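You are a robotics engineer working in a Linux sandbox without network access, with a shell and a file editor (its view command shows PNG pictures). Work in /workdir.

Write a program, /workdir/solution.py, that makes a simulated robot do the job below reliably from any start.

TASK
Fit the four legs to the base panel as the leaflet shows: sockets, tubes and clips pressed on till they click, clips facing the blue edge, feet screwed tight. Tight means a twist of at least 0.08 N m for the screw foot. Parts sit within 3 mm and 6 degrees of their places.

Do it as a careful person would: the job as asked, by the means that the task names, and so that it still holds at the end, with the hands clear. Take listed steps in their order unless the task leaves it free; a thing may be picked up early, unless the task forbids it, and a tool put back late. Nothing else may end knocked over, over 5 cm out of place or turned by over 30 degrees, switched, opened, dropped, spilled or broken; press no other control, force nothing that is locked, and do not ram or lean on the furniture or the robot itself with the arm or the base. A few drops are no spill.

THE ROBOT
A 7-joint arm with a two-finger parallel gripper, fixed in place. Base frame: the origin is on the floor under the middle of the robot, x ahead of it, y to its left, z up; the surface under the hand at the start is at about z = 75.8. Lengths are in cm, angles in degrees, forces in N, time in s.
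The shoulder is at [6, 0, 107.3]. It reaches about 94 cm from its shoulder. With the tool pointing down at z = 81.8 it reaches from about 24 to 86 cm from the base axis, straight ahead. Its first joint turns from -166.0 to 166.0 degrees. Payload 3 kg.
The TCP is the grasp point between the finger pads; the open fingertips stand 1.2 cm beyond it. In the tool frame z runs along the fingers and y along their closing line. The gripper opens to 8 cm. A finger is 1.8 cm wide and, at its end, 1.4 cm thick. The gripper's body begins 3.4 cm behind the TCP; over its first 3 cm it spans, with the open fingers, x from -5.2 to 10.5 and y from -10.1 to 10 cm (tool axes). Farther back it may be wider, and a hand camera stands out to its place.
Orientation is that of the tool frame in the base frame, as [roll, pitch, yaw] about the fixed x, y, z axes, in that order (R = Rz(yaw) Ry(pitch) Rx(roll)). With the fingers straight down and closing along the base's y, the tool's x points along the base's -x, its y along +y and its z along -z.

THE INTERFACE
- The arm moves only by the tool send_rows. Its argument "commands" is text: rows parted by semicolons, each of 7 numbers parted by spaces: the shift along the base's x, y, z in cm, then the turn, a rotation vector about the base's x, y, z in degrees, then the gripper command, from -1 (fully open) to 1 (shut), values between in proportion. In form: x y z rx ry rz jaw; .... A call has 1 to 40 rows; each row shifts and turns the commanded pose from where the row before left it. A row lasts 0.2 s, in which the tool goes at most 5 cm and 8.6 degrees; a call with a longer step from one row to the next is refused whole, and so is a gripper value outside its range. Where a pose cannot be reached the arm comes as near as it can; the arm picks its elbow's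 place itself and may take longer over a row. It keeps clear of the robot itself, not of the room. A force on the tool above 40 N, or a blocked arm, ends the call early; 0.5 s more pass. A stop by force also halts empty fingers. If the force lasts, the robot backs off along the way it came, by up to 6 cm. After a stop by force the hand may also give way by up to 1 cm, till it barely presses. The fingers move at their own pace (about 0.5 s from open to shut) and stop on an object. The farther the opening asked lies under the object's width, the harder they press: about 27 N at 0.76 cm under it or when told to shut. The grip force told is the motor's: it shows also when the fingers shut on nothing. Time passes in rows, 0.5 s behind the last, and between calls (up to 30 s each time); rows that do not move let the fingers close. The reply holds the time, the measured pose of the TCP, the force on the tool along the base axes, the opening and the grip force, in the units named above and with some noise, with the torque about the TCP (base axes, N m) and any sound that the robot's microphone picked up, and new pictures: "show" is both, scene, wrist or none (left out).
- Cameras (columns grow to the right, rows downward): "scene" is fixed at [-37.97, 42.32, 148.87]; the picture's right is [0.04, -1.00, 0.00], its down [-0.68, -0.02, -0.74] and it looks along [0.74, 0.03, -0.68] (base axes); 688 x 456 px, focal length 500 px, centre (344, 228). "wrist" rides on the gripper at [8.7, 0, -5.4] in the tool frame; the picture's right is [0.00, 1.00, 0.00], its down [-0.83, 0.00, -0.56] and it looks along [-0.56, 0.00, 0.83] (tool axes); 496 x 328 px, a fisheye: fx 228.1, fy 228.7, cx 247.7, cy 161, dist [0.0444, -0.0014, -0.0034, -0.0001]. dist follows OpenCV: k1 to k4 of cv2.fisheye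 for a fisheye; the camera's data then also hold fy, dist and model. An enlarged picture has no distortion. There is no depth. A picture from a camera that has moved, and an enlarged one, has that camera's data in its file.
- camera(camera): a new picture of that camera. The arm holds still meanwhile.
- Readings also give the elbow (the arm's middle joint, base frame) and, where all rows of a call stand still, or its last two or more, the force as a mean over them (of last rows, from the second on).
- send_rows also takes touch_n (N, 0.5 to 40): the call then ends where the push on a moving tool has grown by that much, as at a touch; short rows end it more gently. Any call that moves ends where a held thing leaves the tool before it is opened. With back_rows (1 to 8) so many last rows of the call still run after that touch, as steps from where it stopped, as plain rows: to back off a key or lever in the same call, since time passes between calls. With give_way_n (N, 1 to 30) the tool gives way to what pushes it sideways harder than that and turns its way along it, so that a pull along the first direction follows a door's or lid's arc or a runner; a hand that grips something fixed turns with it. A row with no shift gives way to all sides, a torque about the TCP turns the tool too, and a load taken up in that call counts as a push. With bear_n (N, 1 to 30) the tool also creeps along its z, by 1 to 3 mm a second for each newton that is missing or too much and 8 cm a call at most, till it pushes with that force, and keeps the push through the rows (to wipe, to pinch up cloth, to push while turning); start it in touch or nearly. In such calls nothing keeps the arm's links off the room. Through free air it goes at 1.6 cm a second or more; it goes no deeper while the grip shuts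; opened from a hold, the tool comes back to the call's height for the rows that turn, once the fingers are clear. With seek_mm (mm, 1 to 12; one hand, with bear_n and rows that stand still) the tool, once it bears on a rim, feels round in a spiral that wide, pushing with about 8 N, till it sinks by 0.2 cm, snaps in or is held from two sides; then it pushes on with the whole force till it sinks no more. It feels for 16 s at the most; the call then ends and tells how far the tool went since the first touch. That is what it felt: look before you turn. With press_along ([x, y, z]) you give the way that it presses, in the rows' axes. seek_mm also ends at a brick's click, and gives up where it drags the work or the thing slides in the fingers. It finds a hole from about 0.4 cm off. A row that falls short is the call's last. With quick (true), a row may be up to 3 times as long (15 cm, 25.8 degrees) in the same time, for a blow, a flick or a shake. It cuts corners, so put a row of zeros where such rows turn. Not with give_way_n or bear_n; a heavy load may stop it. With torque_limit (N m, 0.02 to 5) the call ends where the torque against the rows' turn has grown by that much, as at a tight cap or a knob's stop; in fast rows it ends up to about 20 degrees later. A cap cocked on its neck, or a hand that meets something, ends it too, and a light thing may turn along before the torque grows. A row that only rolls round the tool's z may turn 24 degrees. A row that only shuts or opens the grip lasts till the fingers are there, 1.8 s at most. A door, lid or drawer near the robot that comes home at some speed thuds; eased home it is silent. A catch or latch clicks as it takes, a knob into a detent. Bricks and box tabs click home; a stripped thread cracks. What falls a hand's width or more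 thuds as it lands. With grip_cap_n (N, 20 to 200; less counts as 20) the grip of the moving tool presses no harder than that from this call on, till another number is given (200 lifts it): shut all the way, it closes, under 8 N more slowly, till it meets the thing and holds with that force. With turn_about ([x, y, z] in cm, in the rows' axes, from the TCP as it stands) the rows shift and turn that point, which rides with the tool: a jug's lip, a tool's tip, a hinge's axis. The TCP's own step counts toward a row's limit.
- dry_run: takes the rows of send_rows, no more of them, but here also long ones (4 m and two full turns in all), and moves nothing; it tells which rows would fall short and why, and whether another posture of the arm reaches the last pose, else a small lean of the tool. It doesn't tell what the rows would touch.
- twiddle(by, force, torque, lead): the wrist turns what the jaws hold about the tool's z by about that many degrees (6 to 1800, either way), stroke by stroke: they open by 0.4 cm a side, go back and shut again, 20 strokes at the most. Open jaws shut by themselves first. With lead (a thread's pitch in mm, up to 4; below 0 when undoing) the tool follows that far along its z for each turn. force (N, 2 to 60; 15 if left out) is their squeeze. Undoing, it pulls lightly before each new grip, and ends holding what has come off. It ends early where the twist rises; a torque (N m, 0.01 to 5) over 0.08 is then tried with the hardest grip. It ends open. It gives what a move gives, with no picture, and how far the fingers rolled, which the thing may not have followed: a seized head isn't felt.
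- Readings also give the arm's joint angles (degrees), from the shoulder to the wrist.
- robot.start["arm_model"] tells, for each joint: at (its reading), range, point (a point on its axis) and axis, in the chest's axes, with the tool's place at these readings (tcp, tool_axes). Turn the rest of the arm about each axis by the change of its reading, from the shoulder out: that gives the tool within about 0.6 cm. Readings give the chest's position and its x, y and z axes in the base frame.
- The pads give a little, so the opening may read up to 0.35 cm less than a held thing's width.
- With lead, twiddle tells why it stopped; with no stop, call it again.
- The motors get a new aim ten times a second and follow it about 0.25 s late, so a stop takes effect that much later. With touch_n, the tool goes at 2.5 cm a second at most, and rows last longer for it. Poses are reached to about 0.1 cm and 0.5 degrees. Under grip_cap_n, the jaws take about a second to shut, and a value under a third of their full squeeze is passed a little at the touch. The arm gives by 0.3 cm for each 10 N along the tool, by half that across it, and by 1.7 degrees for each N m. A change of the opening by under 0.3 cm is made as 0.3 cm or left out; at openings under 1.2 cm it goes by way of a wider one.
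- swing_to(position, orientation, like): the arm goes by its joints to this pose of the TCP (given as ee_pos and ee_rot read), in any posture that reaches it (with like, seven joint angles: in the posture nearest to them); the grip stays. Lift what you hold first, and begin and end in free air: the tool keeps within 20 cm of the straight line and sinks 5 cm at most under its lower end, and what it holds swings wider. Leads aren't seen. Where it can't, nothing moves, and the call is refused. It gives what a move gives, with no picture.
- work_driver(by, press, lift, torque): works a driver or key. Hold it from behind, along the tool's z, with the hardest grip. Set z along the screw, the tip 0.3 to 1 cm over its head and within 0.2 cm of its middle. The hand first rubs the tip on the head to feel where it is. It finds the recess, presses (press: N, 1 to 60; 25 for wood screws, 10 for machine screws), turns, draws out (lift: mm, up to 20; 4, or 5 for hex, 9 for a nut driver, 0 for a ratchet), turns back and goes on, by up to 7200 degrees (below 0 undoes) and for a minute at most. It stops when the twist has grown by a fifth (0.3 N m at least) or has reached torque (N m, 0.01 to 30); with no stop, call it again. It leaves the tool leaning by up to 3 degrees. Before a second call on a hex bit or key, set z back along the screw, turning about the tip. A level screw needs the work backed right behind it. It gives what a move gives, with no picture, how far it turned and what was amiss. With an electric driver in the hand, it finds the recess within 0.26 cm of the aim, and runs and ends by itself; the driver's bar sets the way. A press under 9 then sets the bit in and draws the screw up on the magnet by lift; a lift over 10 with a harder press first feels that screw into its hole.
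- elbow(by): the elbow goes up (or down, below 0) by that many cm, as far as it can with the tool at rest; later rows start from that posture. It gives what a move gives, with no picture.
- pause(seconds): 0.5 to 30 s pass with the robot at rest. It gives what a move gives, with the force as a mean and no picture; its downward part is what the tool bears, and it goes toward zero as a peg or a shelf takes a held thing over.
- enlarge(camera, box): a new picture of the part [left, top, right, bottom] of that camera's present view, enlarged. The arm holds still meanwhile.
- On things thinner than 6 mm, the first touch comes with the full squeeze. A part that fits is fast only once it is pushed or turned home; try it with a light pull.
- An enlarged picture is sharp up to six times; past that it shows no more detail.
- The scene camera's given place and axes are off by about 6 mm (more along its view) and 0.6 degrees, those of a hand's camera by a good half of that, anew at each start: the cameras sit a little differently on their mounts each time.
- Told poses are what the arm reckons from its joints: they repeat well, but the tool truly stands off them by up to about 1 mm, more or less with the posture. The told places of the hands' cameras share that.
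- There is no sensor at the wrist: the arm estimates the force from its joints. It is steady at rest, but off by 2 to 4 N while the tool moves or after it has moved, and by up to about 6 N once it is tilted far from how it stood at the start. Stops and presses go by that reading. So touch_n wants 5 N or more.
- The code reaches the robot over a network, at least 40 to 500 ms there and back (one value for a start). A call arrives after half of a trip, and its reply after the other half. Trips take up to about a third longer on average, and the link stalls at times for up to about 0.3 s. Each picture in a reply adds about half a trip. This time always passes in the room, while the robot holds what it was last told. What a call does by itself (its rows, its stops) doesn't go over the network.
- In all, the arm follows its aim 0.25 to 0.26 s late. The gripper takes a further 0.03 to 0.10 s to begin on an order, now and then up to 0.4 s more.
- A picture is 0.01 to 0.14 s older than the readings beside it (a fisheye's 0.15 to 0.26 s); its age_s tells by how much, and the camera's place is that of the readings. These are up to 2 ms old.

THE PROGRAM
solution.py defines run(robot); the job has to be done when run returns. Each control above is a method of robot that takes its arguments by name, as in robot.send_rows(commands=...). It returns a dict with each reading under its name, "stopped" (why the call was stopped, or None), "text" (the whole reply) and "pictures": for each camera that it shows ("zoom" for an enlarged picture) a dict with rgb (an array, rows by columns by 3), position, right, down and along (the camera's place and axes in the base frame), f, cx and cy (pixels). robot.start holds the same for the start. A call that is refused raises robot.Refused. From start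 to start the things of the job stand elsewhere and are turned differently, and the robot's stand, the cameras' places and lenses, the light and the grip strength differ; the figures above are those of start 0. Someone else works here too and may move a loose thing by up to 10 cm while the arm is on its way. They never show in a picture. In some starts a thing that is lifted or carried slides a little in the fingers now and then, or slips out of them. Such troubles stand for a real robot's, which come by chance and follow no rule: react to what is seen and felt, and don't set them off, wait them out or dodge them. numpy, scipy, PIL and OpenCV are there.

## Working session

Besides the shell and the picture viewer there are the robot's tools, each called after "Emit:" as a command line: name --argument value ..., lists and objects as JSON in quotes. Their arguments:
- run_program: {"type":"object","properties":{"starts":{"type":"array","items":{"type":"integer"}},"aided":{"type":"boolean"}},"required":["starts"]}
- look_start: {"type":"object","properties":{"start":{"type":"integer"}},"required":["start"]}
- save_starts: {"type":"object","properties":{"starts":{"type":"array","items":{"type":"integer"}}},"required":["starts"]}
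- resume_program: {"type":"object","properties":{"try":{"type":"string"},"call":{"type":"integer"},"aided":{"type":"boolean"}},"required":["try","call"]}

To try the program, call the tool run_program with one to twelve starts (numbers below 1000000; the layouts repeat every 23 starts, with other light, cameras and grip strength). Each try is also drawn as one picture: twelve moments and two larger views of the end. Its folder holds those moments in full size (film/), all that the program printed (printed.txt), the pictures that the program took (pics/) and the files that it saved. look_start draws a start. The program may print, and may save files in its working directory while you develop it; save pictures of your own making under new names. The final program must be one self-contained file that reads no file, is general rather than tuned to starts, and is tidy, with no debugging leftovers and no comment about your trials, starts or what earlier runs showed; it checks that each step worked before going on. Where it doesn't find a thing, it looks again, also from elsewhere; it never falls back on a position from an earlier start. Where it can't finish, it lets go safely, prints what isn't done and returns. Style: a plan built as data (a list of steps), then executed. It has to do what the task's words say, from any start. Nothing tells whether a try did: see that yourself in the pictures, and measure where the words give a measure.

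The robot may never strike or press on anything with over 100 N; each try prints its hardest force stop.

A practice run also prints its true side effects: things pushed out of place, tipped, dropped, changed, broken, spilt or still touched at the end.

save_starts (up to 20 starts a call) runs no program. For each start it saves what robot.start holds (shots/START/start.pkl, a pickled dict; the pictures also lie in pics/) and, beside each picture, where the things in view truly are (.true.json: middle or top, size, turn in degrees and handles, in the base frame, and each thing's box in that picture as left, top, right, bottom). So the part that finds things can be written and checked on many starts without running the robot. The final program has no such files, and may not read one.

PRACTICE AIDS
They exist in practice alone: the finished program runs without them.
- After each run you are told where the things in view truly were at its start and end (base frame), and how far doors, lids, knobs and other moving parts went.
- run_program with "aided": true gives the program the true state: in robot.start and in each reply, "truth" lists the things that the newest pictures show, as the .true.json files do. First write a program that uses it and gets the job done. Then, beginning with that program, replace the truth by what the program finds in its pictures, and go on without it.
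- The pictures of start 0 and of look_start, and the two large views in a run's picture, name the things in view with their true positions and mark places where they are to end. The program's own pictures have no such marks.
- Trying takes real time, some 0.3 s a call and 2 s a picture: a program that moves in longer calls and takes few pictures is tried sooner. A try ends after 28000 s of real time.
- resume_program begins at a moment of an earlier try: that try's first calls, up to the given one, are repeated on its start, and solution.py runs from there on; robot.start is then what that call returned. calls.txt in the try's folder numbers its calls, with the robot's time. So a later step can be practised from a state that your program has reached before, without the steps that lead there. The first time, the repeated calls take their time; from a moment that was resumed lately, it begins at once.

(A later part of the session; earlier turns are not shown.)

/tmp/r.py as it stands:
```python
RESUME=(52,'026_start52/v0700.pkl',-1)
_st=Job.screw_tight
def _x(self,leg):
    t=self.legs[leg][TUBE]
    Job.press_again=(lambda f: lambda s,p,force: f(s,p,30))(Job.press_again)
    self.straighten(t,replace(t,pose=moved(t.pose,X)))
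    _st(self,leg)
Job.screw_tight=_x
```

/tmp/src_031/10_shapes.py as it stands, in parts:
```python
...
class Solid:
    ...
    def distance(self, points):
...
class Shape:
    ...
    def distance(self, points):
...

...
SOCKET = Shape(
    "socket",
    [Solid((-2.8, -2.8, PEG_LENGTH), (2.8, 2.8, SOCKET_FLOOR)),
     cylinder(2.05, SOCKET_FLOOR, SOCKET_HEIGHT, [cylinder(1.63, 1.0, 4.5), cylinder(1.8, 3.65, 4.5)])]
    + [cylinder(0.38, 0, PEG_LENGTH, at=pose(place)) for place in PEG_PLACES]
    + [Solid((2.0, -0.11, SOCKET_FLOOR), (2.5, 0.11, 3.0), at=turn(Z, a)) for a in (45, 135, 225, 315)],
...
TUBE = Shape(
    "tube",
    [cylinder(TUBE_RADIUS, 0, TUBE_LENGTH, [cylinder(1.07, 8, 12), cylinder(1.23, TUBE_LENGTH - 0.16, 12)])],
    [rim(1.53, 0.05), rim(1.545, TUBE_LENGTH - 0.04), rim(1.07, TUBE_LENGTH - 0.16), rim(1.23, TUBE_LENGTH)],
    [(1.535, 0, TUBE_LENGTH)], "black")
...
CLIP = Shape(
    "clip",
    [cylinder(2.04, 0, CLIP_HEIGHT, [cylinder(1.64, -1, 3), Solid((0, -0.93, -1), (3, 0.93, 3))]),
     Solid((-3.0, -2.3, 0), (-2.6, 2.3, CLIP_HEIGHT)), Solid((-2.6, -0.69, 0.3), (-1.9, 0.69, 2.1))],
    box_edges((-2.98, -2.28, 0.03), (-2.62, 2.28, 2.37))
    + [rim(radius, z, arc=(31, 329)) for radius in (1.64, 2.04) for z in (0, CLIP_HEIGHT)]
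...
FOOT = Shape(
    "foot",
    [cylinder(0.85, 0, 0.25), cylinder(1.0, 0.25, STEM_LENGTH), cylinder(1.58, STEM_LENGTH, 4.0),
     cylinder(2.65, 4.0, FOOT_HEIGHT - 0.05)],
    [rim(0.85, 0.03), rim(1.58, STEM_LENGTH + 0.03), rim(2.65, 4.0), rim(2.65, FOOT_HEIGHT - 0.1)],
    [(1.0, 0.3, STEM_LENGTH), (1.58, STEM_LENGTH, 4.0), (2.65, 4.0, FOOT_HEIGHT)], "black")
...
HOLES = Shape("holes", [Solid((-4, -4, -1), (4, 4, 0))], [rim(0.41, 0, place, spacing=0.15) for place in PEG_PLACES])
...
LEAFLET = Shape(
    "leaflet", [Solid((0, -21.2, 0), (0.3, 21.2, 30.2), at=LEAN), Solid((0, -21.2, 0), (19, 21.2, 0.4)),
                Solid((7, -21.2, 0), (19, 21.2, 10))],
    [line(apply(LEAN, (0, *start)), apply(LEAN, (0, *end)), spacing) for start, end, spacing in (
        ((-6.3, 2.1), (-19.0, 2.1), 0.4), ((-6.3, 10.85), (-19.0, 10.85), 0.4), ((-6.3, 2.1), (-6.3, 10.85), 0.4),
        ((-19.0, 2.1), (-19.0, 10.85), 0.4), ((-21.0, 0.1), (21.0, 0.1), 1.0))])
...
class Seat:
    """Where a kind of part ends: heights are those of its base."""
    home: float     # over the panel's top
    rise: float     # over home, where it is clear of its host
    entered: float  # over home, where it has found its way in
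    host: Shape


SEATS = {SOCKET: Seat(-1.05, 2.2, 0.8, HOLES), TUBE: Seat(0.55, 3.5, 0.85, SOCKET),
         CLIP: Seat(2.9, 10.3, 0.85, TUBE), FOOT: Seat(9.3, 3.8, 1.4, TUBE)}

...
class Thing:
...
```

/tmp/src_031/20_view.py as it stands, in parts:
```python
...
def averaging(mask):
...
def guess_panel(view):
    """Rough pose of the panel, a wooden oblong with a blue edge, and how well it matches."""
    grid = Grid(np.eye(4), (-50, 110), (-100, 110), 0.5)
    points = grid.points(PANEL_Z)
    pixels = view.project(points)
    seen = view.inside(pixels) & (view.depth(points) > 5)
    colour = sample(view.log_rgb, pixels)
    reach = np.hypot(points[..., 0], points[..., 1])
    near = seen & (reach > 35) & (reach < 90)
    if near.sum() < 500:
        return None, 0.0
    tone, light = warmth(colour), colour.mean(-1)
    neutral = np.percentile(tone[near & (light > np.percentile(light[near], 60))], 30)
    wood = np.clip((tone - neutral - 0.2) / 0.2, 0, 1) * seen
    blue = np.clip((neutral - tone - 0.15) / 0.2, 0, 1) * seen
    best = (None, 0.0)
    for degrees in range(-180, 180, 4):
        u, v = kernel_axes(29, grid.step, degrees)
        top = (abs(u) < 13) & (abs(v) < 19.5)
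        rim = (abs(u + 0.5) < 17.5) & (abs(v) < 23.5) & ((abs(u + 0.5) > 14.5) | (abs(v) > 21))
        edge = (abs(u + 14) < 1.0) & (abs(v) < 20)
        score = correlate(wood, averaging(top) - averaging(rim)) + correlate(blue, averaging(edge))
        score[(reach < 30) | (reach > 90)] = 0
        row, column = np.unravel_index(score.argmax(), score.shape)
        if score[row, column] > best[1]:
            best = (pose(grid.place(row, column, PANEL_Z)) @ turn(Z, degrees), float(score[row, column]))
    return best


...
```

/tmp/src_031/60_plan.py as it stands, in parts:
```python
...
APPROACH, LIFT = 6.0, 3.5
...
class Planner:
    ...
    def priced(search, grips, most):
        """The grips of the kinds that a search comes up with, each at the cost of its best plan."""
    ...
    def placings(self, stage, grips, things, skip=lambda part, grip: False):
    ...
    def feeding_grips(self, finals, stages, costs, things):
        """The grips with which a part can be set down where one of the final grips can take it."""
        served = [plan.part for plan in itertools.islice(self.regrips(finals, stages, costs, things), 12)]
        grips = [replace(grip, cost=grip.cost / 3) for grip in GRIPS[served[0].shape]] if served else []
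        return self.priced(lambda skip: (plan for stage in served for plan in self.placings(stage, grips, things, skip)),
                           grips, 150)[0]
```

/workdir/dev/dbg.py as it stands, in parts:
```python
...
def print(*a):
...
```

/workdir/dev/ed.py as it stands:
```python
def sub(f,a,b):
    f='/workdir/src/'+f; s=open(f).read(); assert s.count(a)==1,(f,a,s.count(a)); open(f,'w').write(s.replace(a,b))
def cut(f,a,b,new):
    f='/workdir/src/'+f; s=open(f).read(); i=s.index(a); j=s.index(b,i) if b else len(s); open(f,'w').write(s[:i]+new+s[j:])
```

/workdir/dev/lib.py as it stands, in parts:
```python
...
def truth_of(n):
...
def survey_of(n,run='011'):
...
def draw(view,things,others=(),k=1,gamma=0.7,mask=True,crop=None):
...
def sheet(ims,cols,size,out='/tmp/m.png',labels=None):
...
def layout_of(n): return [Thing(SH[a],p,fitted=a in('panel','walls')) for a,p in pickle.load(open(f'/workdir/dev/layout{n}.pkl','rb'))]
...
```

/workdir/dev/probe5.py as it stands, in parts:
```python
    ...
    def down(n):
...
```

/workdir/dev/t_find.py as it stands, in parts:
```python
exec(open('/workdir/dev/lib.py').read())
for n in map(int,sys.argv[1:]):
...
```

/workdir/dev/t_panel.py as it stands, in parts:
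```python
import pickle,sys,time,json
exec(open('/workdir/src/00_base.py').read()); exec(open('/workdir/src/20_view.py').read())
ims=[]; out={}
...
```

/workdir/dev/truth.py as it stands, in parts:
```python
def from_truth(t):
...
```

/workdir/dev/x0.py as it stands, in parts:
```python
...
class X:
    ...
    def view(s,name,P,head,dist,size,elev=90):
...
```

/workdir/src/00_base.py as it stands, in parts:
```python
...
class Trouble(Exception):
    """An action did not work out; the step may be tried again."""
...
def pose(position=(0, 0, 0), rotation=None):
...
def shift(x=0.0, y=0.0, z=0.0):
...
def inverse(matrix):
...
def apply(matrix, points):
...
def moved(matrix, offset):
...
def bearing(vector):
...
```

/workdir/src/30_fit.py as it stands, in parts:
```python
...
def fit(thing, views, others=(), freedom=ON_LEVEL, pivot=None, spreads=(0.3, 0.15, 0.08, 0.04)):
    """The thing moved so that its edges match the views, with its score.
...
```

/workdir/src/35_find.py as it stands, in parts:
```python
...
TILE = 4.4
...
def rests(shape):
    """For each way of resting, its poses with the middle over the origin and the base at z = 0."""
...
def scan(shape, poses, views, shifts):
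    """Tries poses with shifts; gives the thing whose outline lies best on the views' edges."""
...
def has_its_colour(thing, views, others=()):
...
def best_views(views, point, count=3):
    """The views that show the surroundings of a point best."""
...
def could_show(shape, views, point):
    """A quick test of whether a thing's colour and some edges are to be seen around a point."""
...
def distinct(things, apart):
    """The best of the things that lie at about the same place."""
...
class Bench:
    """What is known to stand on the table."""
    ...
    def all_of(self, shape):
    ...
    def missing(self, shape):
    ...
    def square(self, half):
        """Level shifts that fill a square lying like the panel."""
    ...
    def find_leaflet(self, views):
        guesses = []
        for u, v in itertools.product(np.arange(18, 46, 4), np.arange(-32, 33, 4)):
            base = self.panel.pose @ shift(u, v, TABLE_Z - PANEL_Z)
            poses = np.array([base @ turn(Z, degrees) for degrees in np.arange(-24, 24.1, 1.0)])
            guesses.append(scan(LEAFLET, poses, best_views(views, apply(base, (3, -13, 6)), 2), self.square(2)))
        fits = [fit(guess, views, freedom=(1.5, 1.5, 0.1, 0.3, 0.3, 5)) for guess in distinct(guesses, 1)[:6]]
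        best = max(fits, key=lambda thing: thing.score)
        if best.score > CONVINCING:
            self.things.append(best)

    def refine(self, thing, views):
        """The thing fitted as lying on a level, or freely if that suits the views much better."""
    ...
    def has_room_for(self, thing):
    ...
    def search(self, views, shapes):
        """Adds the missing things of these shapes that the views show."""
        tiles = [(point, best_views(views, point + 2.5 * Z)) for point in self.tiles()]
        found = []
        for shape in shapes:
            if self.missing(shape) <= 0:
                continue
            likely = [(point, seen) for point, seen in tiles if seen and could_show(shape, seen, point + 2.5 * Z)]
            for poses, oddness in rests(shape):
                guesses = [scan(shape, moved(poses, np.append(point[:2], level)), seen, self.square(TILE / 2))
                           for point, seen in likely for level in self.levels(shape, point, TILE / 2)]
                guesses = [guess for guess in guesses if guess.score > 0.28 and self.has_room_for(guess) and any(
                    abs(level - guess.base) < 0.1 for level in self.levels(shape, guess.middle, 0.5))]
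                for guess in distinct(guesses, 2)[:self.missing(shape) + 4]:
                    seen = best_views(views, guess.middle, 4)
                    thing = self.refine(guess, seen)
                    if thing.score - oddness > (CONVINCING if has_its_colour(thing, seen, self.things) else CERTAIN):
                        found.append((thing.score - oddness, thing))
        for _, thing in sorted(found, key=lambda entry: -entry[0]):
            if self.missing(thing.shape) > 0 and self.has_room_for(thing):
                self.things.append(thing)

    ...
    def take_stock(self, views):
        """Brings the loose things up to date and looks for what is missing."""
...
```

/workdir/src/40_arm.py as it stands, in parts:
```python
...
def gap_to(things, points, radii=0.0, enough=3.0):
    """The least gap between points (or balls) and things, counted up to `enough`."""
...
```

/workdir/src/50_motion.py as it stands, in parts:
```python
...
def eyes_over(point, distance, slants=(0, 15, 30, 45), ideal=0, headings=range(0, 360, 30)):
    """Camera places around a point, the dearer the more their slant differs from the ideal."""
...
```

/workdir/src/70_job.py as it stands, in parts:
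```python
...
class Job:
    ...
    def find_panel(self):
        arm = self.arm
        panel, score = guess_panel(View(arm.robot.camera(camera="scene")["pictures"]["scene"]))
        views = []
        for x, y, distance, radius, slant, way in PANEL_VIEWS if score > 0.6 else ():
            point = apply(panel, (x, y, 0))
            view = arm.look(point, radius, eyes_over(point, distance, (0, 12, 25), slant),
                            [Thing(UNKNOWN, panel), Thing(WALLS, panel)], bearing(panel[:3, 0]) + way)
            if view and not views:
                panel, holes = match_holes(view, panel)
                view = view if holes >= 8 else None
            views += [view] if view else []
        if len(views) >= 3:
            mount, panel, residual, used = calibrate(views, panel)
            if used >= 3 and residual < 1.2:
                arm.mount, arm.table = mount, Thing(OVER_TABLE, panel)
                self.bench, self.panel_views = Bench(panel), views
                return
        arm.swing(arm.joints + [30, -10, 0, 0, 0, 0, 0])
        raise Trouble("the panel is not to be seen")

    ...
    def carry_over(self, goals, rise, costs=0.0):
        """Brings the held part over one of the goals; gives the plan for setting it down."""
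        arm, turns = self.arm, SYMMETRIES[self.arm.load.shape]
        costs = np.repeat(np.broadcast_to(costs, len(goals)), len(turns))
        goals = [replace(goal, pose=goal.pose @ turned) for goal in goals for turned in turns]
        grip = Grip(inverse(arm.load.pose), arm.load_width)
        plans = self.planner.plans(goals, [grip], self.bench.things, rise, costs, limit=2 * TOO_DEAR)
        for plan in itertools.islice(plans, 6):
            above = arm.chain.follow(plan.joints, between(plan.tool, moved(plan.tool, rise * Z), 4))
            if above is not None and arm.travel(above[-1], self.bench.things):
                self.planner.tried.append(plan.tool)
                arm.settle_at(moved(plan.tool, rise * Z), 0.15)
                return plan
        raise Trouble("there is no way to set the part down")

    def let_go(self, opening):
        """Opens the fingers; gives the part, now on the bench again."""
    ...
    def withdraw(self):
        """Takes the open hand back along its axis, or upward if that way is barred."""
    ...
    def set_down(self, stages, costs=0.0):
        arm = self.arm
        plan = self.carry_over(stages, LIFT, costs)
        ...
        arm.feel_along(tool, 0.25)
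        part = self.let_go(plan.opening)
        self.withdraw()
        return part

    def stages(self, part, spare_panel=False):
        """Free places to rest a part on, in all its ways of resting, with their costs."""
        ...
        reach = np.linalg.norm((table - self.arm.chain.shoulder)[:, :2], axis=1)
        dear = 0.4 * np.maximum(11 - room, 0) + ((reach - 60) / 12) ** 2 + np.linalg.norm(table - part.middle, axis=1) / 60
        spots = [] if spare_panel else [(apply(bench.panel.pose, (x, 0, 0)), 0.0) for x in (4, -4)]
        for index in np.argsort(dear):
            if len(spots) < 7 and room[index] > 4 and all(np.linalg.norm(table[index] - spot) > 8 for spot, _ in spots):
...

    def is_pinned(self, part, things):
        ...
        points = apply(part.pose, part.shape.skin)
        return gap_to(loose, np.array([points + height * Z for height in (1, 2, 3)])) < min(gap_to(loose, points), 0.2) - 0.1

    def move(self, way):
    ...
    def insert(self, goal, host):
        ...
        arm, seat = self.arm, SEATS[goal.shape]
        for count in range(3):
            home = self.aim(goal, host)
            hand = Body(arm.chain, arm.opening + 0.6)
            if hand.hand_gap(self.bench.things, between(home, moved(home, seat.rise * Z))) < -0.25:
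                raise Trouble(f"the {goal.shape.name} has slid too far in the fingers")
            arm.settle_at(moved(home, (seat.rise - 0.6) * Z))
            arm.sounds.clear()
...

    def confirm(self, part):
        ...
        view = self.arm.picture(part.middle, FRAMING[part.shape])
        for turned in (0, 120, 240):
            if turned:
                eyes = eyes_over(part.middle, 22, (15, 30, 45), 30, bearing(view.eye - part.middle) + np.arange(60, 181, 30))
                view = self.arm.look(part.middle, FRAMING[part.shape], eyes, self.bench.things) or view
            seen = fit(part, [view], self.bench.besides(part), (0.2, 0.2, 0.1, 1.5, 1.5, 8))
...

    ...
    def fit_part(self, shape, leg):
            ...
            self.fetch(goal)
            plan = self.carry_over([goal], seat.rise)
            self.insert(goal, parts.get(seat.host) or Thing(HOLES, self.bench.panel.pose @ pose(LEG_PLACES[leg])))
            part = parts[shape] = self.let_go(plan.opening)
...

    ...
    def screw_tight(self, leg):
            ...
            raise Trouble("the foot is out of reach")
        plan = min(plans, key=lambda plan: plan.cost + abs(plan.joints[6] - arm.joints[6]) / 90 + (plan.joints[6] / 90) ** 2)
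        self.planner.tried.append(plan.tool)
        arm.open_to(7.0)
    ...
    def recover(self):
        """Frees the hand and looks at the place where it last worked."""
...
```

```bash
cd /workdir; python - <<'E'
exec(open('/workdir/dev/ed.py').read())
sub('70_job.py','"""Brings the held part over one of the goals; gives the plan for setting it down."""','"""Brings the held part over one of the goals; gives the plan for setting it down, or None."""')
sub('70_job.py','''                return plan
        raise Trouble("there is no way to set the part down")
''','''                return plan
        return None
''')
sub('70_job.py','''        arm = self.arm
        plan = self.carry_over(stages, LIFT, costs)
        held =''','''        """Rests the held part on a stage; if the fingers stand out under it, it is let go just over one."""
        arm = self.arm
        for drop in (0, 0.35, 0.9):
            raised = [replace(stage, pose=moved(stage.pose, drop * Z)) for stage in stages]
            if plan := self.carry_over(raised, LIFT, costs):
                break
        else:
            raise Trouble("there is no way to set the part down")
        held =''')
sub('70_job.py','''        part = self.let_go(plan.opening)
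        self.withdraw()
        return part
''','''        part = self.let_go(plan.opening)
        part.pose = moved(part.pose, -drop * Z)
        self.withdraw()
        return part
''')
sub('70_job.py','''            plan = self.carry_over([goal], seat.rise)
''','''            if not (plan := self.carry_over([goal], seat.rise)):
                raise Trouble(f"the {shape.name} cannot be brought to its seat")
''')
sub('10_shapes.py','''SEATS = {SOCKET: Seat(-1.05, 2.2, 0.8, HOLES), TUBE: Seat(0.55, 3.5, 0.85, SOCKET),
         CLIP: Seat(2.9, 10.3, 0.85, TUBE), FOOT: Seat(9.3, 3.8, 1.4, TUBE)}''','''SEATS = {SOCKET: Seat(-1.05, 2.8, 0.8, HOLES), TUBE: Seat(0.55, 4.1, 0.85, SOCKET),
         CLIP: Seat(2.9, 10.9, 0.85, TUBE), FOOT: Seat(9.3, 4.4, 1.4, TUBE)}''')
sub('10_shapes.py',"# over home, where it is clear of its host","# over home, where it is well clear of its host")
sub('70_job.py',"(seat.rise - 0.6) * Z","(seat.rise - 1.2) * Z")
sub('20_view.py',"rim = (abs(u + 0.5)","border = (abs(u + 0.5)")
sub('20_view.py',"averaging(top) - averaging(rim)","averaging(top) - averaging(border)")
E
awk 'length>120{print FILENAME": "FNR": "length}' src/*.py; python -m pyflakes --version 2>/dev/null
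(OMP_NUM_THREADS=1 python dev/t_find.py 0 1 2 3 4 5 6 7 8 9 > /tmp/o0 2>&1 &  OMP_NUM_THREADS=1 python dev/t_find.py 10 11 12 13 14 15 16 17 18 19 >/tmp/o1 2>&1; wait); cat /tmp/o0 /tmp/o1
```

```text
src/60_plan.py: 307: 121
src/70_job.py: 258: 123
src/70_job.py: 277: 125
src/70_job.py: 421: 125
src/70_job.py: 488: 125
0 [0, 0, 0, 0, 0] l0.89 b0.79 b0.71 t0.85 f0.79 f0.78 t0.76 t0.75 c0.73 c0.72 f0.70^68 t0.68 s0.66 s0.59 s0.57 s0.54 f0.53 41s
1 [0, 0, 0, 0, 0] l0.66 b0.82 b0.79 t0.91 f0.86 t0.85 f0.84 f0.84 f0.80 t0.79 c0.77 c0.77 t0.76 s0.67 s0.67 s0.63 s0.62 42s
2 [0, 1, 0, 0, 0] l0.76 b0.90 b0.83 t0.91 f0.85 t0.85 f0.84 t0.78 f0.77 c0.76 c0.76 s0.70 f0.70 s0.70 s0.69 s0.67 40s
3 [0, 1, 0, 0, 0] l0.71 b0.73 b0.73 f0.83 f0.83 f0.80 f0.75 t0.73 c0.72 c0.70 t0.68 s0.63 s0.60 s0.59 s0.56 t0.53 40s
4 [0, 0, 0, 0, 0] l0.91 b0.85 b0.78 t0.92 t0.89 f0.85 f0.84 f0.81 t0.79 c0.75 c0.74 t0.74 f0.70 s0.65 s0.65 s0.64 s0.63 38s
5 [0, 0, 0, 0, 0] l0.87 b0.82 b0.69 t0.86 t0.83 t0.79 f0.78 f0.73 f0.71 c0.69 f0.68 t0.67 c0.65 s0.60 s0.57 s0.56 s0.54 38s
6 [0, 0, 0, 0, 0] l0.90 b0.79 b0.78 t0.88 t0.87 t0.86 t0.83 f0.82 f0.82 c0.79 f0.78 f0.78 c0.77 s0.67 s0.65 s0.63 s0.61 40s
7 [0, 0, 0, 0, 0] l0.89 b0.82 b0.74 t0.83 f0.77 t0.76 f0.75 c0.73 f0.70 t0.69 t0.66 c0.65 s0.61 s0.59 f0.59 s0.56 s0.48 37s
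8 [0, 0, 0, 0, 0] l0.64 b0.81 b0.75 t0.88 f0.82 f0.82 f0.79 t0.77 t0.75 c0.74 t0.73 c0.72 s0.67 s0.64 f0.64 s0.60 s0.59 40s
9 [0, 0, 0, 0, 0] l0.87 b0.67 b0.66 t0.85 t0.83 f0.82 t0.75 t0.75 c0.75 f0.73^68 c0.70 f0.67 s0.56 s0.55 f0.52 s0.49 s0.47 37s
10 [0, 0, 0, 0, 0] l0.91 b0.91 b0.89 t0.92 t0.89 t0.83 f0.82 f0.82 f0.79 f0.79 c0.79 c0.78 s0.71 s0.70 s0.69 t0.68!0.8 s0.62 43s
11 [0, 0, 0, 0, 0] l0.88 b0.74 b0.73 t0.88 t0.86 f0.86 f0.85 f0.85 t0.83 f0.80 c0.77 c0.76 t0.73 s0.63 s0.61 s0.58 s0.53 36s
12 [0, 0, 0, 0, 0] l0.91 b0.85 b0.83 t0.91 t0.89 f0.86 f0.85 t0.85 f0.84 f0.82 c0.79 c0.78 t0.75 s0.73 s0.72 s0.69 s0.65 41s
13 [0, 0, 0, 0, 0] l0.91 b0.85 b0.82 t0.93 t0.89 t0.89 t0.89 f0.87 f0.85 f0.82 c0.80 c0.78 s0.72 s0.72 s0.70 s0.69 f0.65 37s
14 [0, 0, 0, 0, 0] l0.92 b0.88 b0.88 t0.89 f0.88 t0.86 f0.84 f0.84 c0.83 t0.83 t0.83 c0.80 f0.79 s0.71 s0.68 s0.66 s0.61 39s
15 [0, 0, 0, 0, 0] l0.88 b0.82 b0.80 t0.86 f0.85 f0.85 f0.80 t0.79 c0.77 c0.76 t0.75 t0.67 f0.66 s0.65 s0.65 s0.64 s0.56 40s
16 [0, 0, 0, 0, 0] l0.65 b0.77 b0.72 t0.92 t0.87 f0.86 t0.86 f0.86 t0.85 f0.83 f0.82 c0.75 c0.75 s0.66 s0.64 s0.60 s0.59 37s
17 [0, 0, 0, 0, 0] l0.90 b0.80 b0.79 f0.83 t0.83 f0.81 c0.77 t0.77 c0.76 f0.76 t0.75 t0.73 s0.68 f0.67 s0.66 s0.64 s0.61 39s
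18 [0, 0, 0, 0, 0] l0.90 b0.77 b0.77 t0.88 f0.83 f0.83 f0.81 t0.79 c0.78 t0.78 f0.75 c0.74 t0.72 s0.63 s0.63 s0.61 s0.58 40s
19 [1, 1, 0, 0, 0] b0.77^1 b0.67 t0.85 t0.81 f0.81 f0.80 f0.78 f0.73 c0.72 t0.71 s0.63 c0.63 s0.61 s0.51 32s
```

```bash
cd /workdir; git status >/dev/null 2>&1; grep -n "DOUBT\|MAST_BEARING\|def square\|for drop in" src/*.py | cut -c1-120
sed "s#^exec(open('/workdir/dev/lib.py').read())#exec(open('/workdir/dev/lib.py').read().replace('/workdir/src/','/tmp/src_031/'))#" dev/t_find.py > /tmp/t_find_old.py
(OMP_NUM_THREADS=1 python /tmp/t_find_old.py 2 3 > /tmp/o0 2>&1 &  OMP_NUM_THREADS=1 python /tmp/t_find_old.py 10 19 >/tmp/o1 2>&1; wait); cat /tmp/o0 /tmp/o1; for n in 2 3 10 19; do ls runs/012_start$n/v*.pkl | wc -l; done
```

```text
src/35_find.py:140:    def square(self, half):
src/40_arm.py:7:MAST_BEARING = 115   # seen from the shoulder, the wrist stays short of this, for the mast on the robot'
src/40_arm.py:90:        close = (np.linalg.norm(wrists, axis=1) < 81) & (np.abs(bearings) < MAST_BEARING)
src/70_job.py:7:DOUBT = {SOCKET: 0.06, TUBE: 0.02, CLIP: 0.06, FOOT: 0.06}   # how much better a part must match to coun
src/70_job.py:165:            return thing.score - DOUBT[thing.shape] - 0.003 * np.linalg.norm(difference(best.pose, thi
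src/70_job.py:236:        for drop in (0, 0.35, 0.9):
2 [0, 0, 0, 0, 0] l0.92 b0.90 b0.83 t0.91 f0.85 f0.84 t0.83 t0.82 t0.78 f0.77 c0.76 c0.75 f0.71 s0.70 s0.70 s0.69 s0.67 36s
3 [0, 1, 0, 0, 0] l0.70 b0.73 b0.73 f0.83 f0.83 f0.80 f0.75 t0.73 c0.72 c0.70 t0.68 s0.63 s0.61 s0.59 s0.56 t0.53 36s
10 [0, 0, 0, 0, 0] l0.91 b0.91 b0.89 t0.92 t0.89 t0.86^91 t0.83 f0.82 f0.82 f0.79 f0.79 c0.79 c0.78 s0.71 s0.70 s0.69 s0.62 36s
19 [1, 1, 0, 0, 0] b0.77^1 b0.67 t0.85 t0.81 f0.81 f0.80 f0.79 f0.73 c0.72 t0.71 s0.63 c0.63 s0.61 s0.51 28s
21
22
22
15
```

```bash
cd /workdir; cat > /tmp/a.py <<'E'
exec(open('/workdir/dev/lib.py').read())
ims=[];lab=[]
for n in (2,10,3):
    cal,views=survey_of(n,'012'); truth=[from_truth(t) for t in truth_of(n)]
    b=Bench(cal['panel']); b.take_stock(views)
    print(n,'leaflet',[(t.pose[:3,3],round(bearing(t.pose[:3,0]),1),round(t.score,2)) for t in b.all_of(LEAFLET)],[(t.pose[:3,3],round(bearing(t.pose[:3,0]),1)) for t in layout_of(n) if t.shape is LEAFLET])
    for o in layout_of(n)+[t for t in truth if t.shape is TUBE]:
        if o.shape is TUBE and min(np.linalg.norm(o.middle-t.middle) for t in b.all_of(TUBE))>0.4:
            seen=best_views(views,o.middle,4); t=b.refine(o,seen)
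            print('  missed',o.middle,apply(inverse(b.panel.pose),o.middle),'%.2f'%t.score,b.has_room_for(t),has_its_colour(t,seen,b.things),[(x.shape.name,round(float(np.mean(x.distance(apply(t.pose,TUBE.skin))<-0.15)),2)) for x in b.things if x.distance(apply(t.pose,TUBE.skin)).min()<0])
            tiles=b.tiles()
            for pt in tiles[np.linalg.norm((tiles-o.middle)[:,:2],axis=1)<4.5]:
                s=best_views(views,pt+2.5*Z)
                if not s: continue
                g=scan(TUBE,moved(rests(TUBE)[1][0],np.append(pt[:2],74)),s,b.square(TILE/2))
                print('     tile',pt,could_show(TUBE,s,pt+2.5*Z),g.middle,'%.2f'%g.score,'%.2f'%b.refine(g,seen).score)
            ims+=[draw(v,[t],k=2,crop=(o.middle,9)) for v in seen[:3]]; lab+=[n]*len(seen[:3]); break
sheet(ims,3,380,labels=lab)
E
python /tmp/a.py
```

```text
2 leaflet [(array([59.26, 60.6 , 73.98]), 38.7, np.float64(0.76))] [(array([59.91, 59.79, 73.97]), 38.7)]
  missed [-4.15 55.52 75.54] [-18.67  47.16  -0.26] 0.86 True True []
     tile [-4.27 53.76 74.  ] True [-4.13 55.59 75.55] 0.34 0.86
     tile [-7.38 56.87 74.  ] True [-4.7  57.29 75.55] 0.29 0.49
     tile [-1.16 56.87 74.  ] True [-3.   55.88 75.55] 0.21 0.33
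     tile [-4.28 59.98 74.  ] True [-4.41 57.01 75.55] 0.32 0.86
10 leaflet [(array([61.54, 58.46, 73.97]), 39.4, np.float64(0.91))] [(array([61.54, 58.46, 73.97]), 39.4)]
  missed [55.12 14.93 75.6 ] [ -5.5 -23.5  -0.2] 0.74 False True [('socket', 0.0), ('tube', 0.0)]
     tile [54.84 13.37 74.  ] True [55.12 14.78 75.55] 0.45 0.74
     tile [51.72 16.48 74.  ] True [53.84 16.06 75.55] 0.37 0.64
     tile [57.94 16.48 74.  ] True [55.82 16.06 75.55] 0.46 0.50
3 leaflet [(array([83.22,  5.07, 73.91]), -5.2, np.float64(0.71))] [(array([83.17,  4.95, 74.1 ]), -5.5)]
  missed [ 36.69 -44.46  75.57] [-18.11 -49.5   -0.23] 0.62 True True []
     tile [ 34.81 -45.77  74.  ] True [ 36.61 -44.57  75.55] 0.28 0.62
     tile [ 34.81 -41.37  74.  ] True [ 34.41 -41.97  75.55] 0.31 0.32
     tile [ 39.21 -45.77  74.  ] True [ 37.61 -45.37  75.55] 0.28 0.44
     tile [ 39.21 -41.37  74.  ] True [ 40.01 -42.57  75.55] 0.11 0.07
```

View /tmp/m.png

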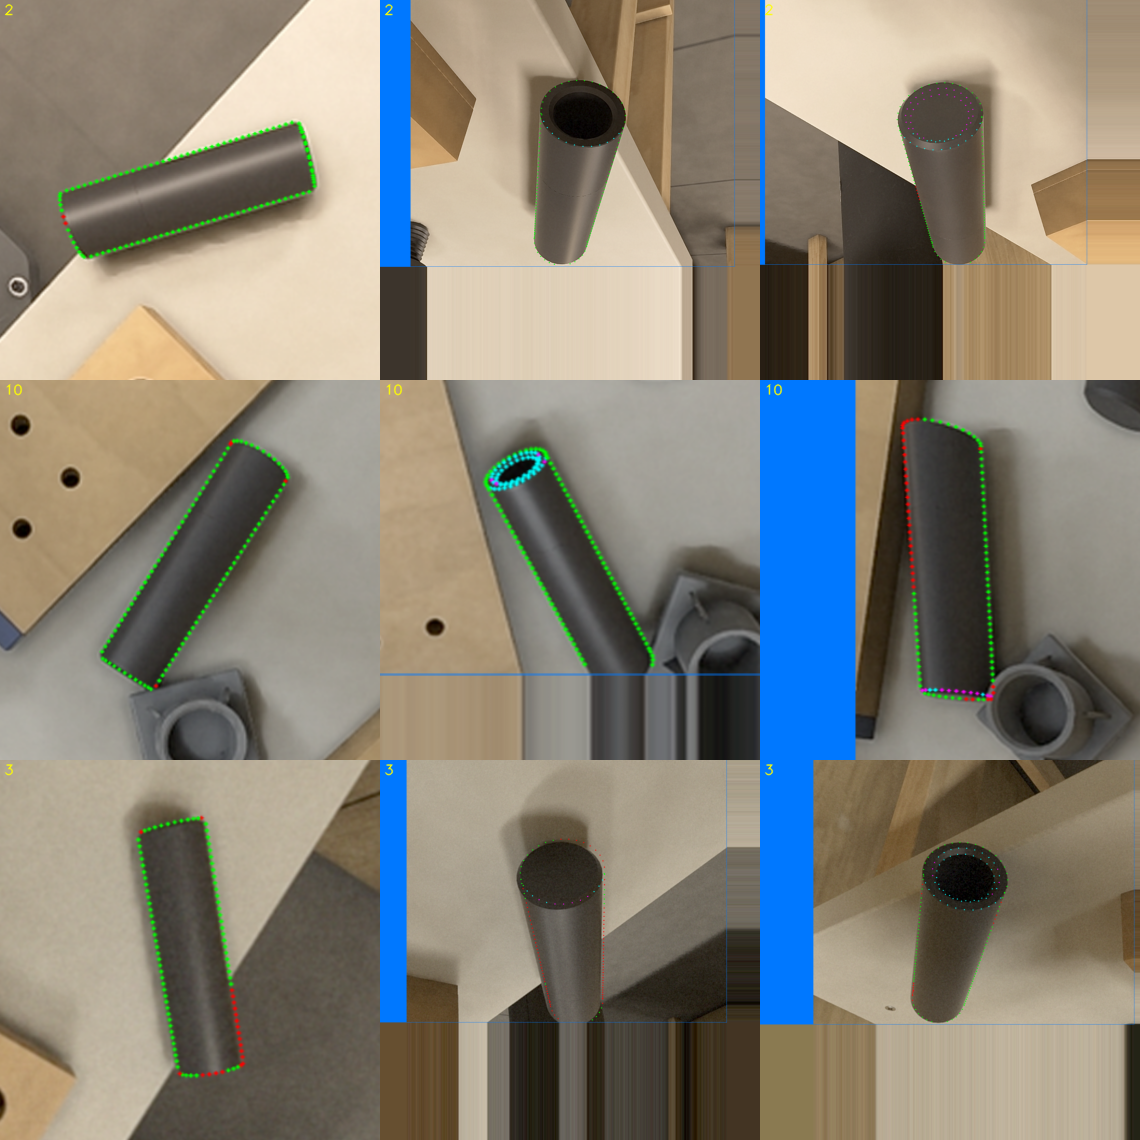

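```bash
cd /workdir; python - <<'E'
exec(open('/workdir/dev/ed.py').read())
sub('35_find.py',"distinct(guesses, 2)[:self.missing(shape) + 4]","distinct(guesses, 1.1)[:4 * self.missing(shape) + 4]")
sub('35_find.py',"""        fits = [fit(guess, views, freedom=(1.5, 1.5, 0.1, 0.3, 0.3, 5)) for guess in distinct(guesses, 1)[:6]]
""","""        fits = [fit(replace(guess, pose=guess.pose @ shift(y=y)), views, freedom=(1.5, 1.5, 0.1, 0.3, 0.3, 5))
                for guess in distinct(guesses, 1)[:6] for y in (-1, 0, 1)]
""")
E
(OMP_NUM_THREADS=1 python dev/t_find.py 0 1 2 3 4 5 6 7 8 9 > /tmp/o0 2>&1 &  OMP_NUM_THREADS=1 python dev/t_find.py 10 11 12 13 14 15 16 17 18 19 >/tmp/o1 2>&1; wait); cat /tmp/o0 /tmp/o1
```

```text
0 [0, 0, 0, 0, 0] l0.89 b0.79 b0.71 t0.85 f0.79 f0.78 t0.76 t0.75 c0.73 c0.72 f0.70^68 t0.68 s0.66 s0.59 s0.57 s0.54 f0.53 44s
1 [0, 0, 0, 0, 0] l0.87 b0.82 b0.79 t0.91 f0.86 t0.85 f0.84 f0.84 f0.80 t0.79 c0.77 c0.77 t0.76 s0.67 s0.67 s0.63 s0.62 47s
2 [0, 0, 0, 0, 0] l0.92 b0.90 b0.83 t0.91 t0.86 f0.85 t0.85 f0.84 t0.78 f0.77 c0.76 c0.76 s0.70 f0.70 s0.70 s0.69 s0.67 45s
3 [0, 0, 0, 0, 0] l0.72 b0.73 b0.73 f0.83 f0.83 f0.80 f0.75 t0.73 c0.72 c0.70 t0.68 s0.63 s0.60 s0.59 s0.56 t0.53 t0.48!0.6 44s
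4 [0, 0, 0, 0, 0] l0.91 b0.85 b0.78 t0.92 t0.89 f0.85 f0.84 f0.81 t0.79 c0.75 c0.74 t0.74 f0.70 s0.65 s0.65 s0.64 s0.63 40s
5 [0, 0, 0, 0, 0] l0.87 b0.82 b0.69 t0.86 t0.83 t0.79 f0.78 f0.73 f0.71 c0.69 f0.68 t0.67 c0.65 s0.60 s0.57 s0.56 s0.54 41s
6 [0, 0, 0, 0, 0] l0.90 b0.79 b0.78 t0.88 t0.87 t0.86 t0.83 f0.82 f0.82 c0.79 f0.78 f0.78 c0.77 s0.67 s0.65 s0.63 s0.61 46s
7 [0, 0, 0, 0, 0] l0.89 b0.82 b0.74 t0.83 f0.77 t0.76 f0.75 c0.73 f0.70 t0.69 t0.66 c0.65 s0.61 s0.59 f0.59 s0.56 s0.48 45s
8 [0, 0, 0, 0, 0] l0.64 b0.81 b0.75 t0.88 f0.82 f0.82 f0.79 t0.77 t0.75 c0.74 t0.73 c0.72 s0.67 s0.64 f0.64 s0.60 s0.59 48s
9 [0, 0, 0, 0, 0] l0.87 b0.67 b0.66 t0.85 t0.83 f0.82 t0.75 t0.75 c0.75 f0.73^68 c0.70 f0.67 s0.56 s0.55 f0.52 s0.49 s0.47 40s
10 [0, 0, 0, 0, 0] l0.91 b0.91 b0.89 t0.92 t0.89 t0.83 f0.82 f0.82 f0.79 f0.79 c0.79 c0.78 t0.75^91 s0.71 s0.70 s0.69 s0.62 47s
11 [0, 0, 0, 0, 0] l0.88 b0.74 b0.73 t0.88 t0.86 f0.86 f0.85 f0.85 t0.83 f0.80 c0.77 c0.76 t0.73 s0.63 s0.61 s0.58 s0.53 39s
12 [0, 0, 0, 0, 0] l0.91 b0.85 b0.83 t0.91 t0.89 f0.86 f0.85 t0.85 f0.84 f0.82 c0.79 c0.78 t0.75 s0.73 s0.72 s0.69 s0.65 46s
13 [0, 0, 0, 0, 0] l0.91 b0.85 b0.82 t0.93 t0.89 t0.89 t0.89 f0.87 f0.85 f0.82 c0.80 c0.78 s0.72 s0.72 s0.70 s0.69 f0.65 42s
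14 [0, 0, 0, 0, 0] l0.92 b0.88 b0.88 t0.89 f0.88 t0.86 f0.84 f0.84 c0.83 t0.83 t0.83 c0.80 f0.79 s0.71 s0.68 s0.66 s0.61 44s
15 [0, 0, 0, 0, 0] l0.88 b0.82 b0.80 t0.86 f0.85 f0.85 f0.80 t0.79 c0.77 c0.76 t0.75 t0.67 f0.66 s0.65 s0.65 s0.64 s0.56 43s
16 [0, 0, 0, 0, 0] l0.74 b0.77 b0.72 t0.92 t0.87 f0.86 t0.86 f0.86 t0.85 f0.83 f0.82 c0.75 c0.75 s0.66 s0.64 s0.60 s0.59 43s
17 [0, 0, 0, 0, 0] l0.90 b0.80 b0.79 f0.83 t0.83 f0.81 c0.77 t0.77 c0.76 f0.76 t0.75 t0.73 s0.68 f0.67 s0.66 s0.64 s0.61 48s
18 [0, 0, 0, 0, 0] l0.90 b0.77 b0.77 t0.88 f0.83 f0.83 f0.81 t0.79 c0.78 t0.78 f0.75 c0.74 t0.72 s0.63 s0.63 s0.61 s0.58 48s
19 [1, 1, 0, 0, 0] b0.77^1 b0.67 t0.85 t0.81 f0.81 f0.80 f0.78 f0.73 c0.72 t0.71 s0.63 c0.63 s0.61 s0.51 35s
```

```bash
cd /workdir; awk 'length>120{print FILENAME": "FNR": "$0}' src/*.py; python - <<'E'
exec(open('/workdir/dev/ed.py').read())
sub('60_plan.py','''        return self.priced(lambda skip: (plan for stage in served for plan in self.placings(stage, grips, things, skip)),
                           grips, 150)[0]''','''
        def search(skip):
            return (plan for stage in served for plan in self.placings(stage, grips, things, skip))

        return self.priced(search, grips, 150)[0]''')
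sub('70_job.py','''        dear = 0.4 * np.maximum(11 - room, 0) + ((reach - 60) / 12) ** 2 + np.linalg.norm(table - part.middle, axis=1) / 60
''','''        dear = 0.4 * np.maximum(11 - room, 0) + ((reach - 60) / 12) ** 2
        dear += np.linalg.norm(table - part.middle, axis=1) / 60
''')
sub('70_job.py','''        return gap_to(loose, np.array([points + height * Z for height in (1, 2, 3)])) < min(gap_to(loose, points), 0.2) - 0.1
''','''        lifted = np.array([points + height * Z for height in (1, 2, 3)])
        return gap_to(loose, lifted) < min(gap_to(loose, points), 0.2) - 0.1
''')
sub('70_job.py','''                eyes = eyes_over(part.middle, 22, (15, 30, 45), 30, bearing(view.eye - part.middle) + np.arange(60, 181, 30))
''','''                ways = bearing(view.eye - part.middle) + np.arange(60, 181, 30)
                eyes = eyes_over(part.middle, 22, (15, 30, 45), 30, ways)
''')
sub('70_job.py','''        for turned in (0, 120, 240):
            if turned:
                ways''','''        for count in range(3):
            if count:
                ways''')
sub('70_job.py','''        plan = min(plans, key=lambda plan: plan.cost + abs(plan.joints[6] - arm.joints[6]) / 90 + (plan.joints[6] / 90) ** 2)
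''','''        plan = min(plans, key=lambda plan: (
            plan.cost + abs(plan.joints[6] - arm.joints[6]) / 90 + (plan.joints[6] / 90) ** 2))
''')
E
awk 'length>120{print FILENAME": "FNR": "length}' src/*.py
(OMP_NUM_THREADS=1 timeout 560 python dev/t_job.py plain 0 2 4 6 8 10 12 14 16 18 > /tmp/o0 2>&1 &  OMP_NUM_THREADS=1 timeout 560 python dev/t_job.py plain 1 3 5 7 9 11 13 15 17 19 >/tmp/o1 2>&1; wait); cat /tmp/o0 /tmp/o1 | cut -c1-260
```

```text
src/60_plan.py: 307:         return self.priced(lambda skip: (plan for stage in served for plan in self.placings(stage, grips, things, skip)),
src/70_job.py: 258:         dear = 0.4 * np.maximum(11 - room, 0) + ((reach - 60) / 12) ** 2 + np.linalg.norm(table - part.middle, axis=1) / 60
src/70_job.py: 277:         return gap_to(loose, np.array([points + height * Z for height in (1, 2, 3)])) < min(gap_to(loose, points), 0.2) - 0.1
src/70_job.py: 421:                 eyes = eyes_over(part.middle, 22, (15, 30, 45), 30, bearing(view.eye - part.middle) + np.arange(60, 181, 30))
src/70_job.py: 488:         plan = min(plans, key=lambda plan: plan.cost + abs(plan.joints[6] - arm.joints[6]) / 90 + (plan.joints[6] / 90) ** 2)
plain 0 ok 80s takes 16 calls 392 short 0 tiers [53, 1, 0] noroute 0 rt 6s gap  
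plain 2 ok 67s takes 15 calls 369 short 0 tiers [51, 1, 0] noroute 0 rt 6s gap  
plain 4 ok 76s takes 16 calls 392 short 0 tiers [53, 1, 0] noroute 0 rt 7s gap  
plain 6 ok 68s takes 15 calls 377 short 0 tiers [51, 1, 0] noroute 0 rt 7s gap  
plain 8 ok 63s takes 15 calls 366 short 0 tiers [52, 0, 0] noroute 0 rt 5s gap  
plain 10 ok 99s takes 17 calls 414 short 0 tiers [56, 0, 0] noroute 0 rt 7s gap  
plain 12 ok 80s takes 16 calls 377 short 0 tiers [54, 0, 0] noroute 0 rt 4s gap  
plain 1 ok 87s takes 16 calls 392 short 0 tiers [53, 1, 0] noroute 0 rt 6s gap  
plain 3 ok 96s takes 17 calls 410 short 0 tiers [55, 1, 0] noroute 0 rt 7s gap  
plain 5 ok 96s takes 18 calls 424 short 0 tiers [57, 1, 0] noroute 0 rt 7s gap  
plain 7 ok 85s takes 15 calls 369 short 0 tiers [52, 0, 0] noroute 0 rt 4s gap  
plain 9 ok 85s takes 17 calls 406 short 0 tiers [56, 0, 0] noroute 0 rt 6s gap  
plain 11 ok 61s takes 15 calls 366 short 0 tiers [51, 1, 0] noroute 0 rt 6s gap  
```

Emit:
save_starts --starts '[56]'

```text
shots/56: start.pkl, pics/000_scene.true.json, pics/000_wrist.true.json
```

```bash
cd /workdir; cat dev/resume.py; sed -n 247,252p runs/031_start56/calls.txt | cut -c1-100; echo "RESUME=(56,'031_start56/v0248.pkl',2)" > /tmp/r.py; dev/mk dev/resume.py /tmp/r.py; python -c "import ast;ast.parse(open('solution.py').read())"
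```

```text
# resumes the job from a saved picture's bench; RESUME = (start, view file, steps to run)
def run(robot):
    import pickle as pk
    n,f,count=RESUME; st=dict(robot.start); full=pk.load(open(f'/workdir/shots/{n}/start.pkl','rb')); D=pk.load(open('/workdir/runs/'+f,'rb'))
    for k in ('arm_model','pictures'): st[k]=full[k]
    class Rb:
        start=st; Refused=robot.Refused
        def __getattr__(s,n): return getattr(robot,n)
    job=_S['job']=Job(Rb()); SH={s.name:s for s in (SOCKET,TUBE,CLIP,FOOT,BLOCK,PANEL,WALLS,LEAFLET)}
    th=[Thing(SH[a],p,fitted=k) for a,p,k in D['things']]; job.bench=Bench(th[0].pose); job.bench.things+=th[2:]
    job.arm.mount=D['mount']; job.arm.table=Thing(OVER_TABLE,th[0].pose); job.last_place=D['point']
    for t in th[2:]:
        if t.fitted and t.shape in SEATS: job.legs[int(np.linalg.norm((apply(th[0].pose,LEG_PLACES)-t.middle)[:,:2],axis=1).argmin())][t.shape]=t
    steps=[s for s in build_plan()[2:-1] if (s.arguments[0] not in job.legs[s.arguments[1]] if len(s.arguments)==2 else FOOT not in job.legs[s.arguments[0]])]
    job.recover()
    for s in steps[:count] if count>0 else build_plan()[count-1:-1]:
        if not carry_out(job,replace(s,tries=1)): break
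    job.park(); log('END T',time.time()-_t0)
247 405.1 s swing_to
248 406.7 s send_rows
249 406.8 s enlarge
250 408.1 s send_rows
251 409.2 s swing_to
252 410.4 s send_rows
```

```bash
cd /workdir; python - <<'E'
s=open('dev/resume.py').read()
s=s.replace("    job.recover()\n","""    if D['load']:
        job.arm.load=Thing(SH[D['load'][0]],D['load'][1],ends_known=True); job.arm.jaw=1.0; job.arm.load_width=job.arm.opening
        def once(goal): del job.fetch
        job.fetch=once
    else: job.recover()
""").replace("replace(s,tries=1)","replace(s,tries=4)")
open('dev/resume.py','w').write(s)
E
echo "RESUME=(56,'031_start56/v0261.pkl',2)" > /tmp/r.py; dev/mk dev/resume.py /tmp/r.py; sed -n 260,262p runs/031_start56/calls.txt
```

```text
260 423.9 s swing_to
261 425.2 s send_rows
262 425.2 s enlarge
```

Emit:
resume_program --try "031_start56" --call 261 --aided true

```text
start 56: the program ran to its end; ended at 517 s after 62 calls; force stops 0; side effects: none; picture: runs/033_start56/film.png
truly, at the start (base frame, cm): leg socket middle [20.2, 52.3, 75.9], turned 165.0 degrees; leg socket middle [55.6, 6.9, 75.9], turned 14.0 degrees; leg socket middle [26.5, 62.9, 75.9], turned 60.0 degrees; leg socket middle [68.3, -8.8, 75.9], turned 171.0 degrees; leg tube middle [34.6, 75.8, 75.6], turned -5.0 degrees; leg tube middle [69.9, 20.5, 75.6], turned 45.0 degrees; leg tube middle [31.2, 57.8, 75.5], turned 113.0 degrees; leg tube middle [55.2, 14.8, 75.6], turned -32.0 degrees; kickboard clip middle [53.9, 49.0, 75.2], turned 134.0 degrees; kickboard clip middle [87.2, 17.8, 75.2], turned -74.0 degrees; screw foot middle [0.5, 60.5, 76.6], turned -58.0 degrees; screw foot middle [40.4, 12.2, 76.6], turned 172.0 degrees; screw foot middle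 [20.4, 34.5, 76.6], turned 143.0 degrees; screw foot middle [65.1, 34.6, 76.6], turned 65.0 degrees; drilled block middle [9.4, 61.8, 75.6], turned -43.0 degrees
truly, at the end (base frame, cm): leg socket middle [58.8, 30.5, 76.7], turned 135.0 degrees; leg socket middle [47.2, 19.0, 76.7], turned 135.0 degrees; leg socket middle [26.0, 40.2, 76.6], turned -45.0 degrees; leg socket middle [37.6, 51.8, 76.7], turned -135.0 degrees; leg tube middle [26.0, 40.2, 82.1], turned 105.0 degrees; leg tube middle [58.8, 30.5, 82.1], turned -45.0 degrees; leg tube middle [37.6, 51.8, 82.1], turned 124.0 degrees; leg tube middle [47.2, 19.0, 82.1], turned 42.0 degrees; kickboard clip middle [53.9, 49.0, 75.2], turned 134.0 degrees; kickboard clip middle [87.2, 17.8, 75.2], turned -74.0 degrees; screw foot middle [0.5, 60.5, 76.6], turned -58.0 degrees; screw foot middle [40.4, 12.2, 76.6], turned 172.0 degrees; screw foot middle [20.4, 34.5, 76.6], turned 143.0 degrees; screw foot middle [65.1, 34.6, 76.6], turned 65.0 degrees
```

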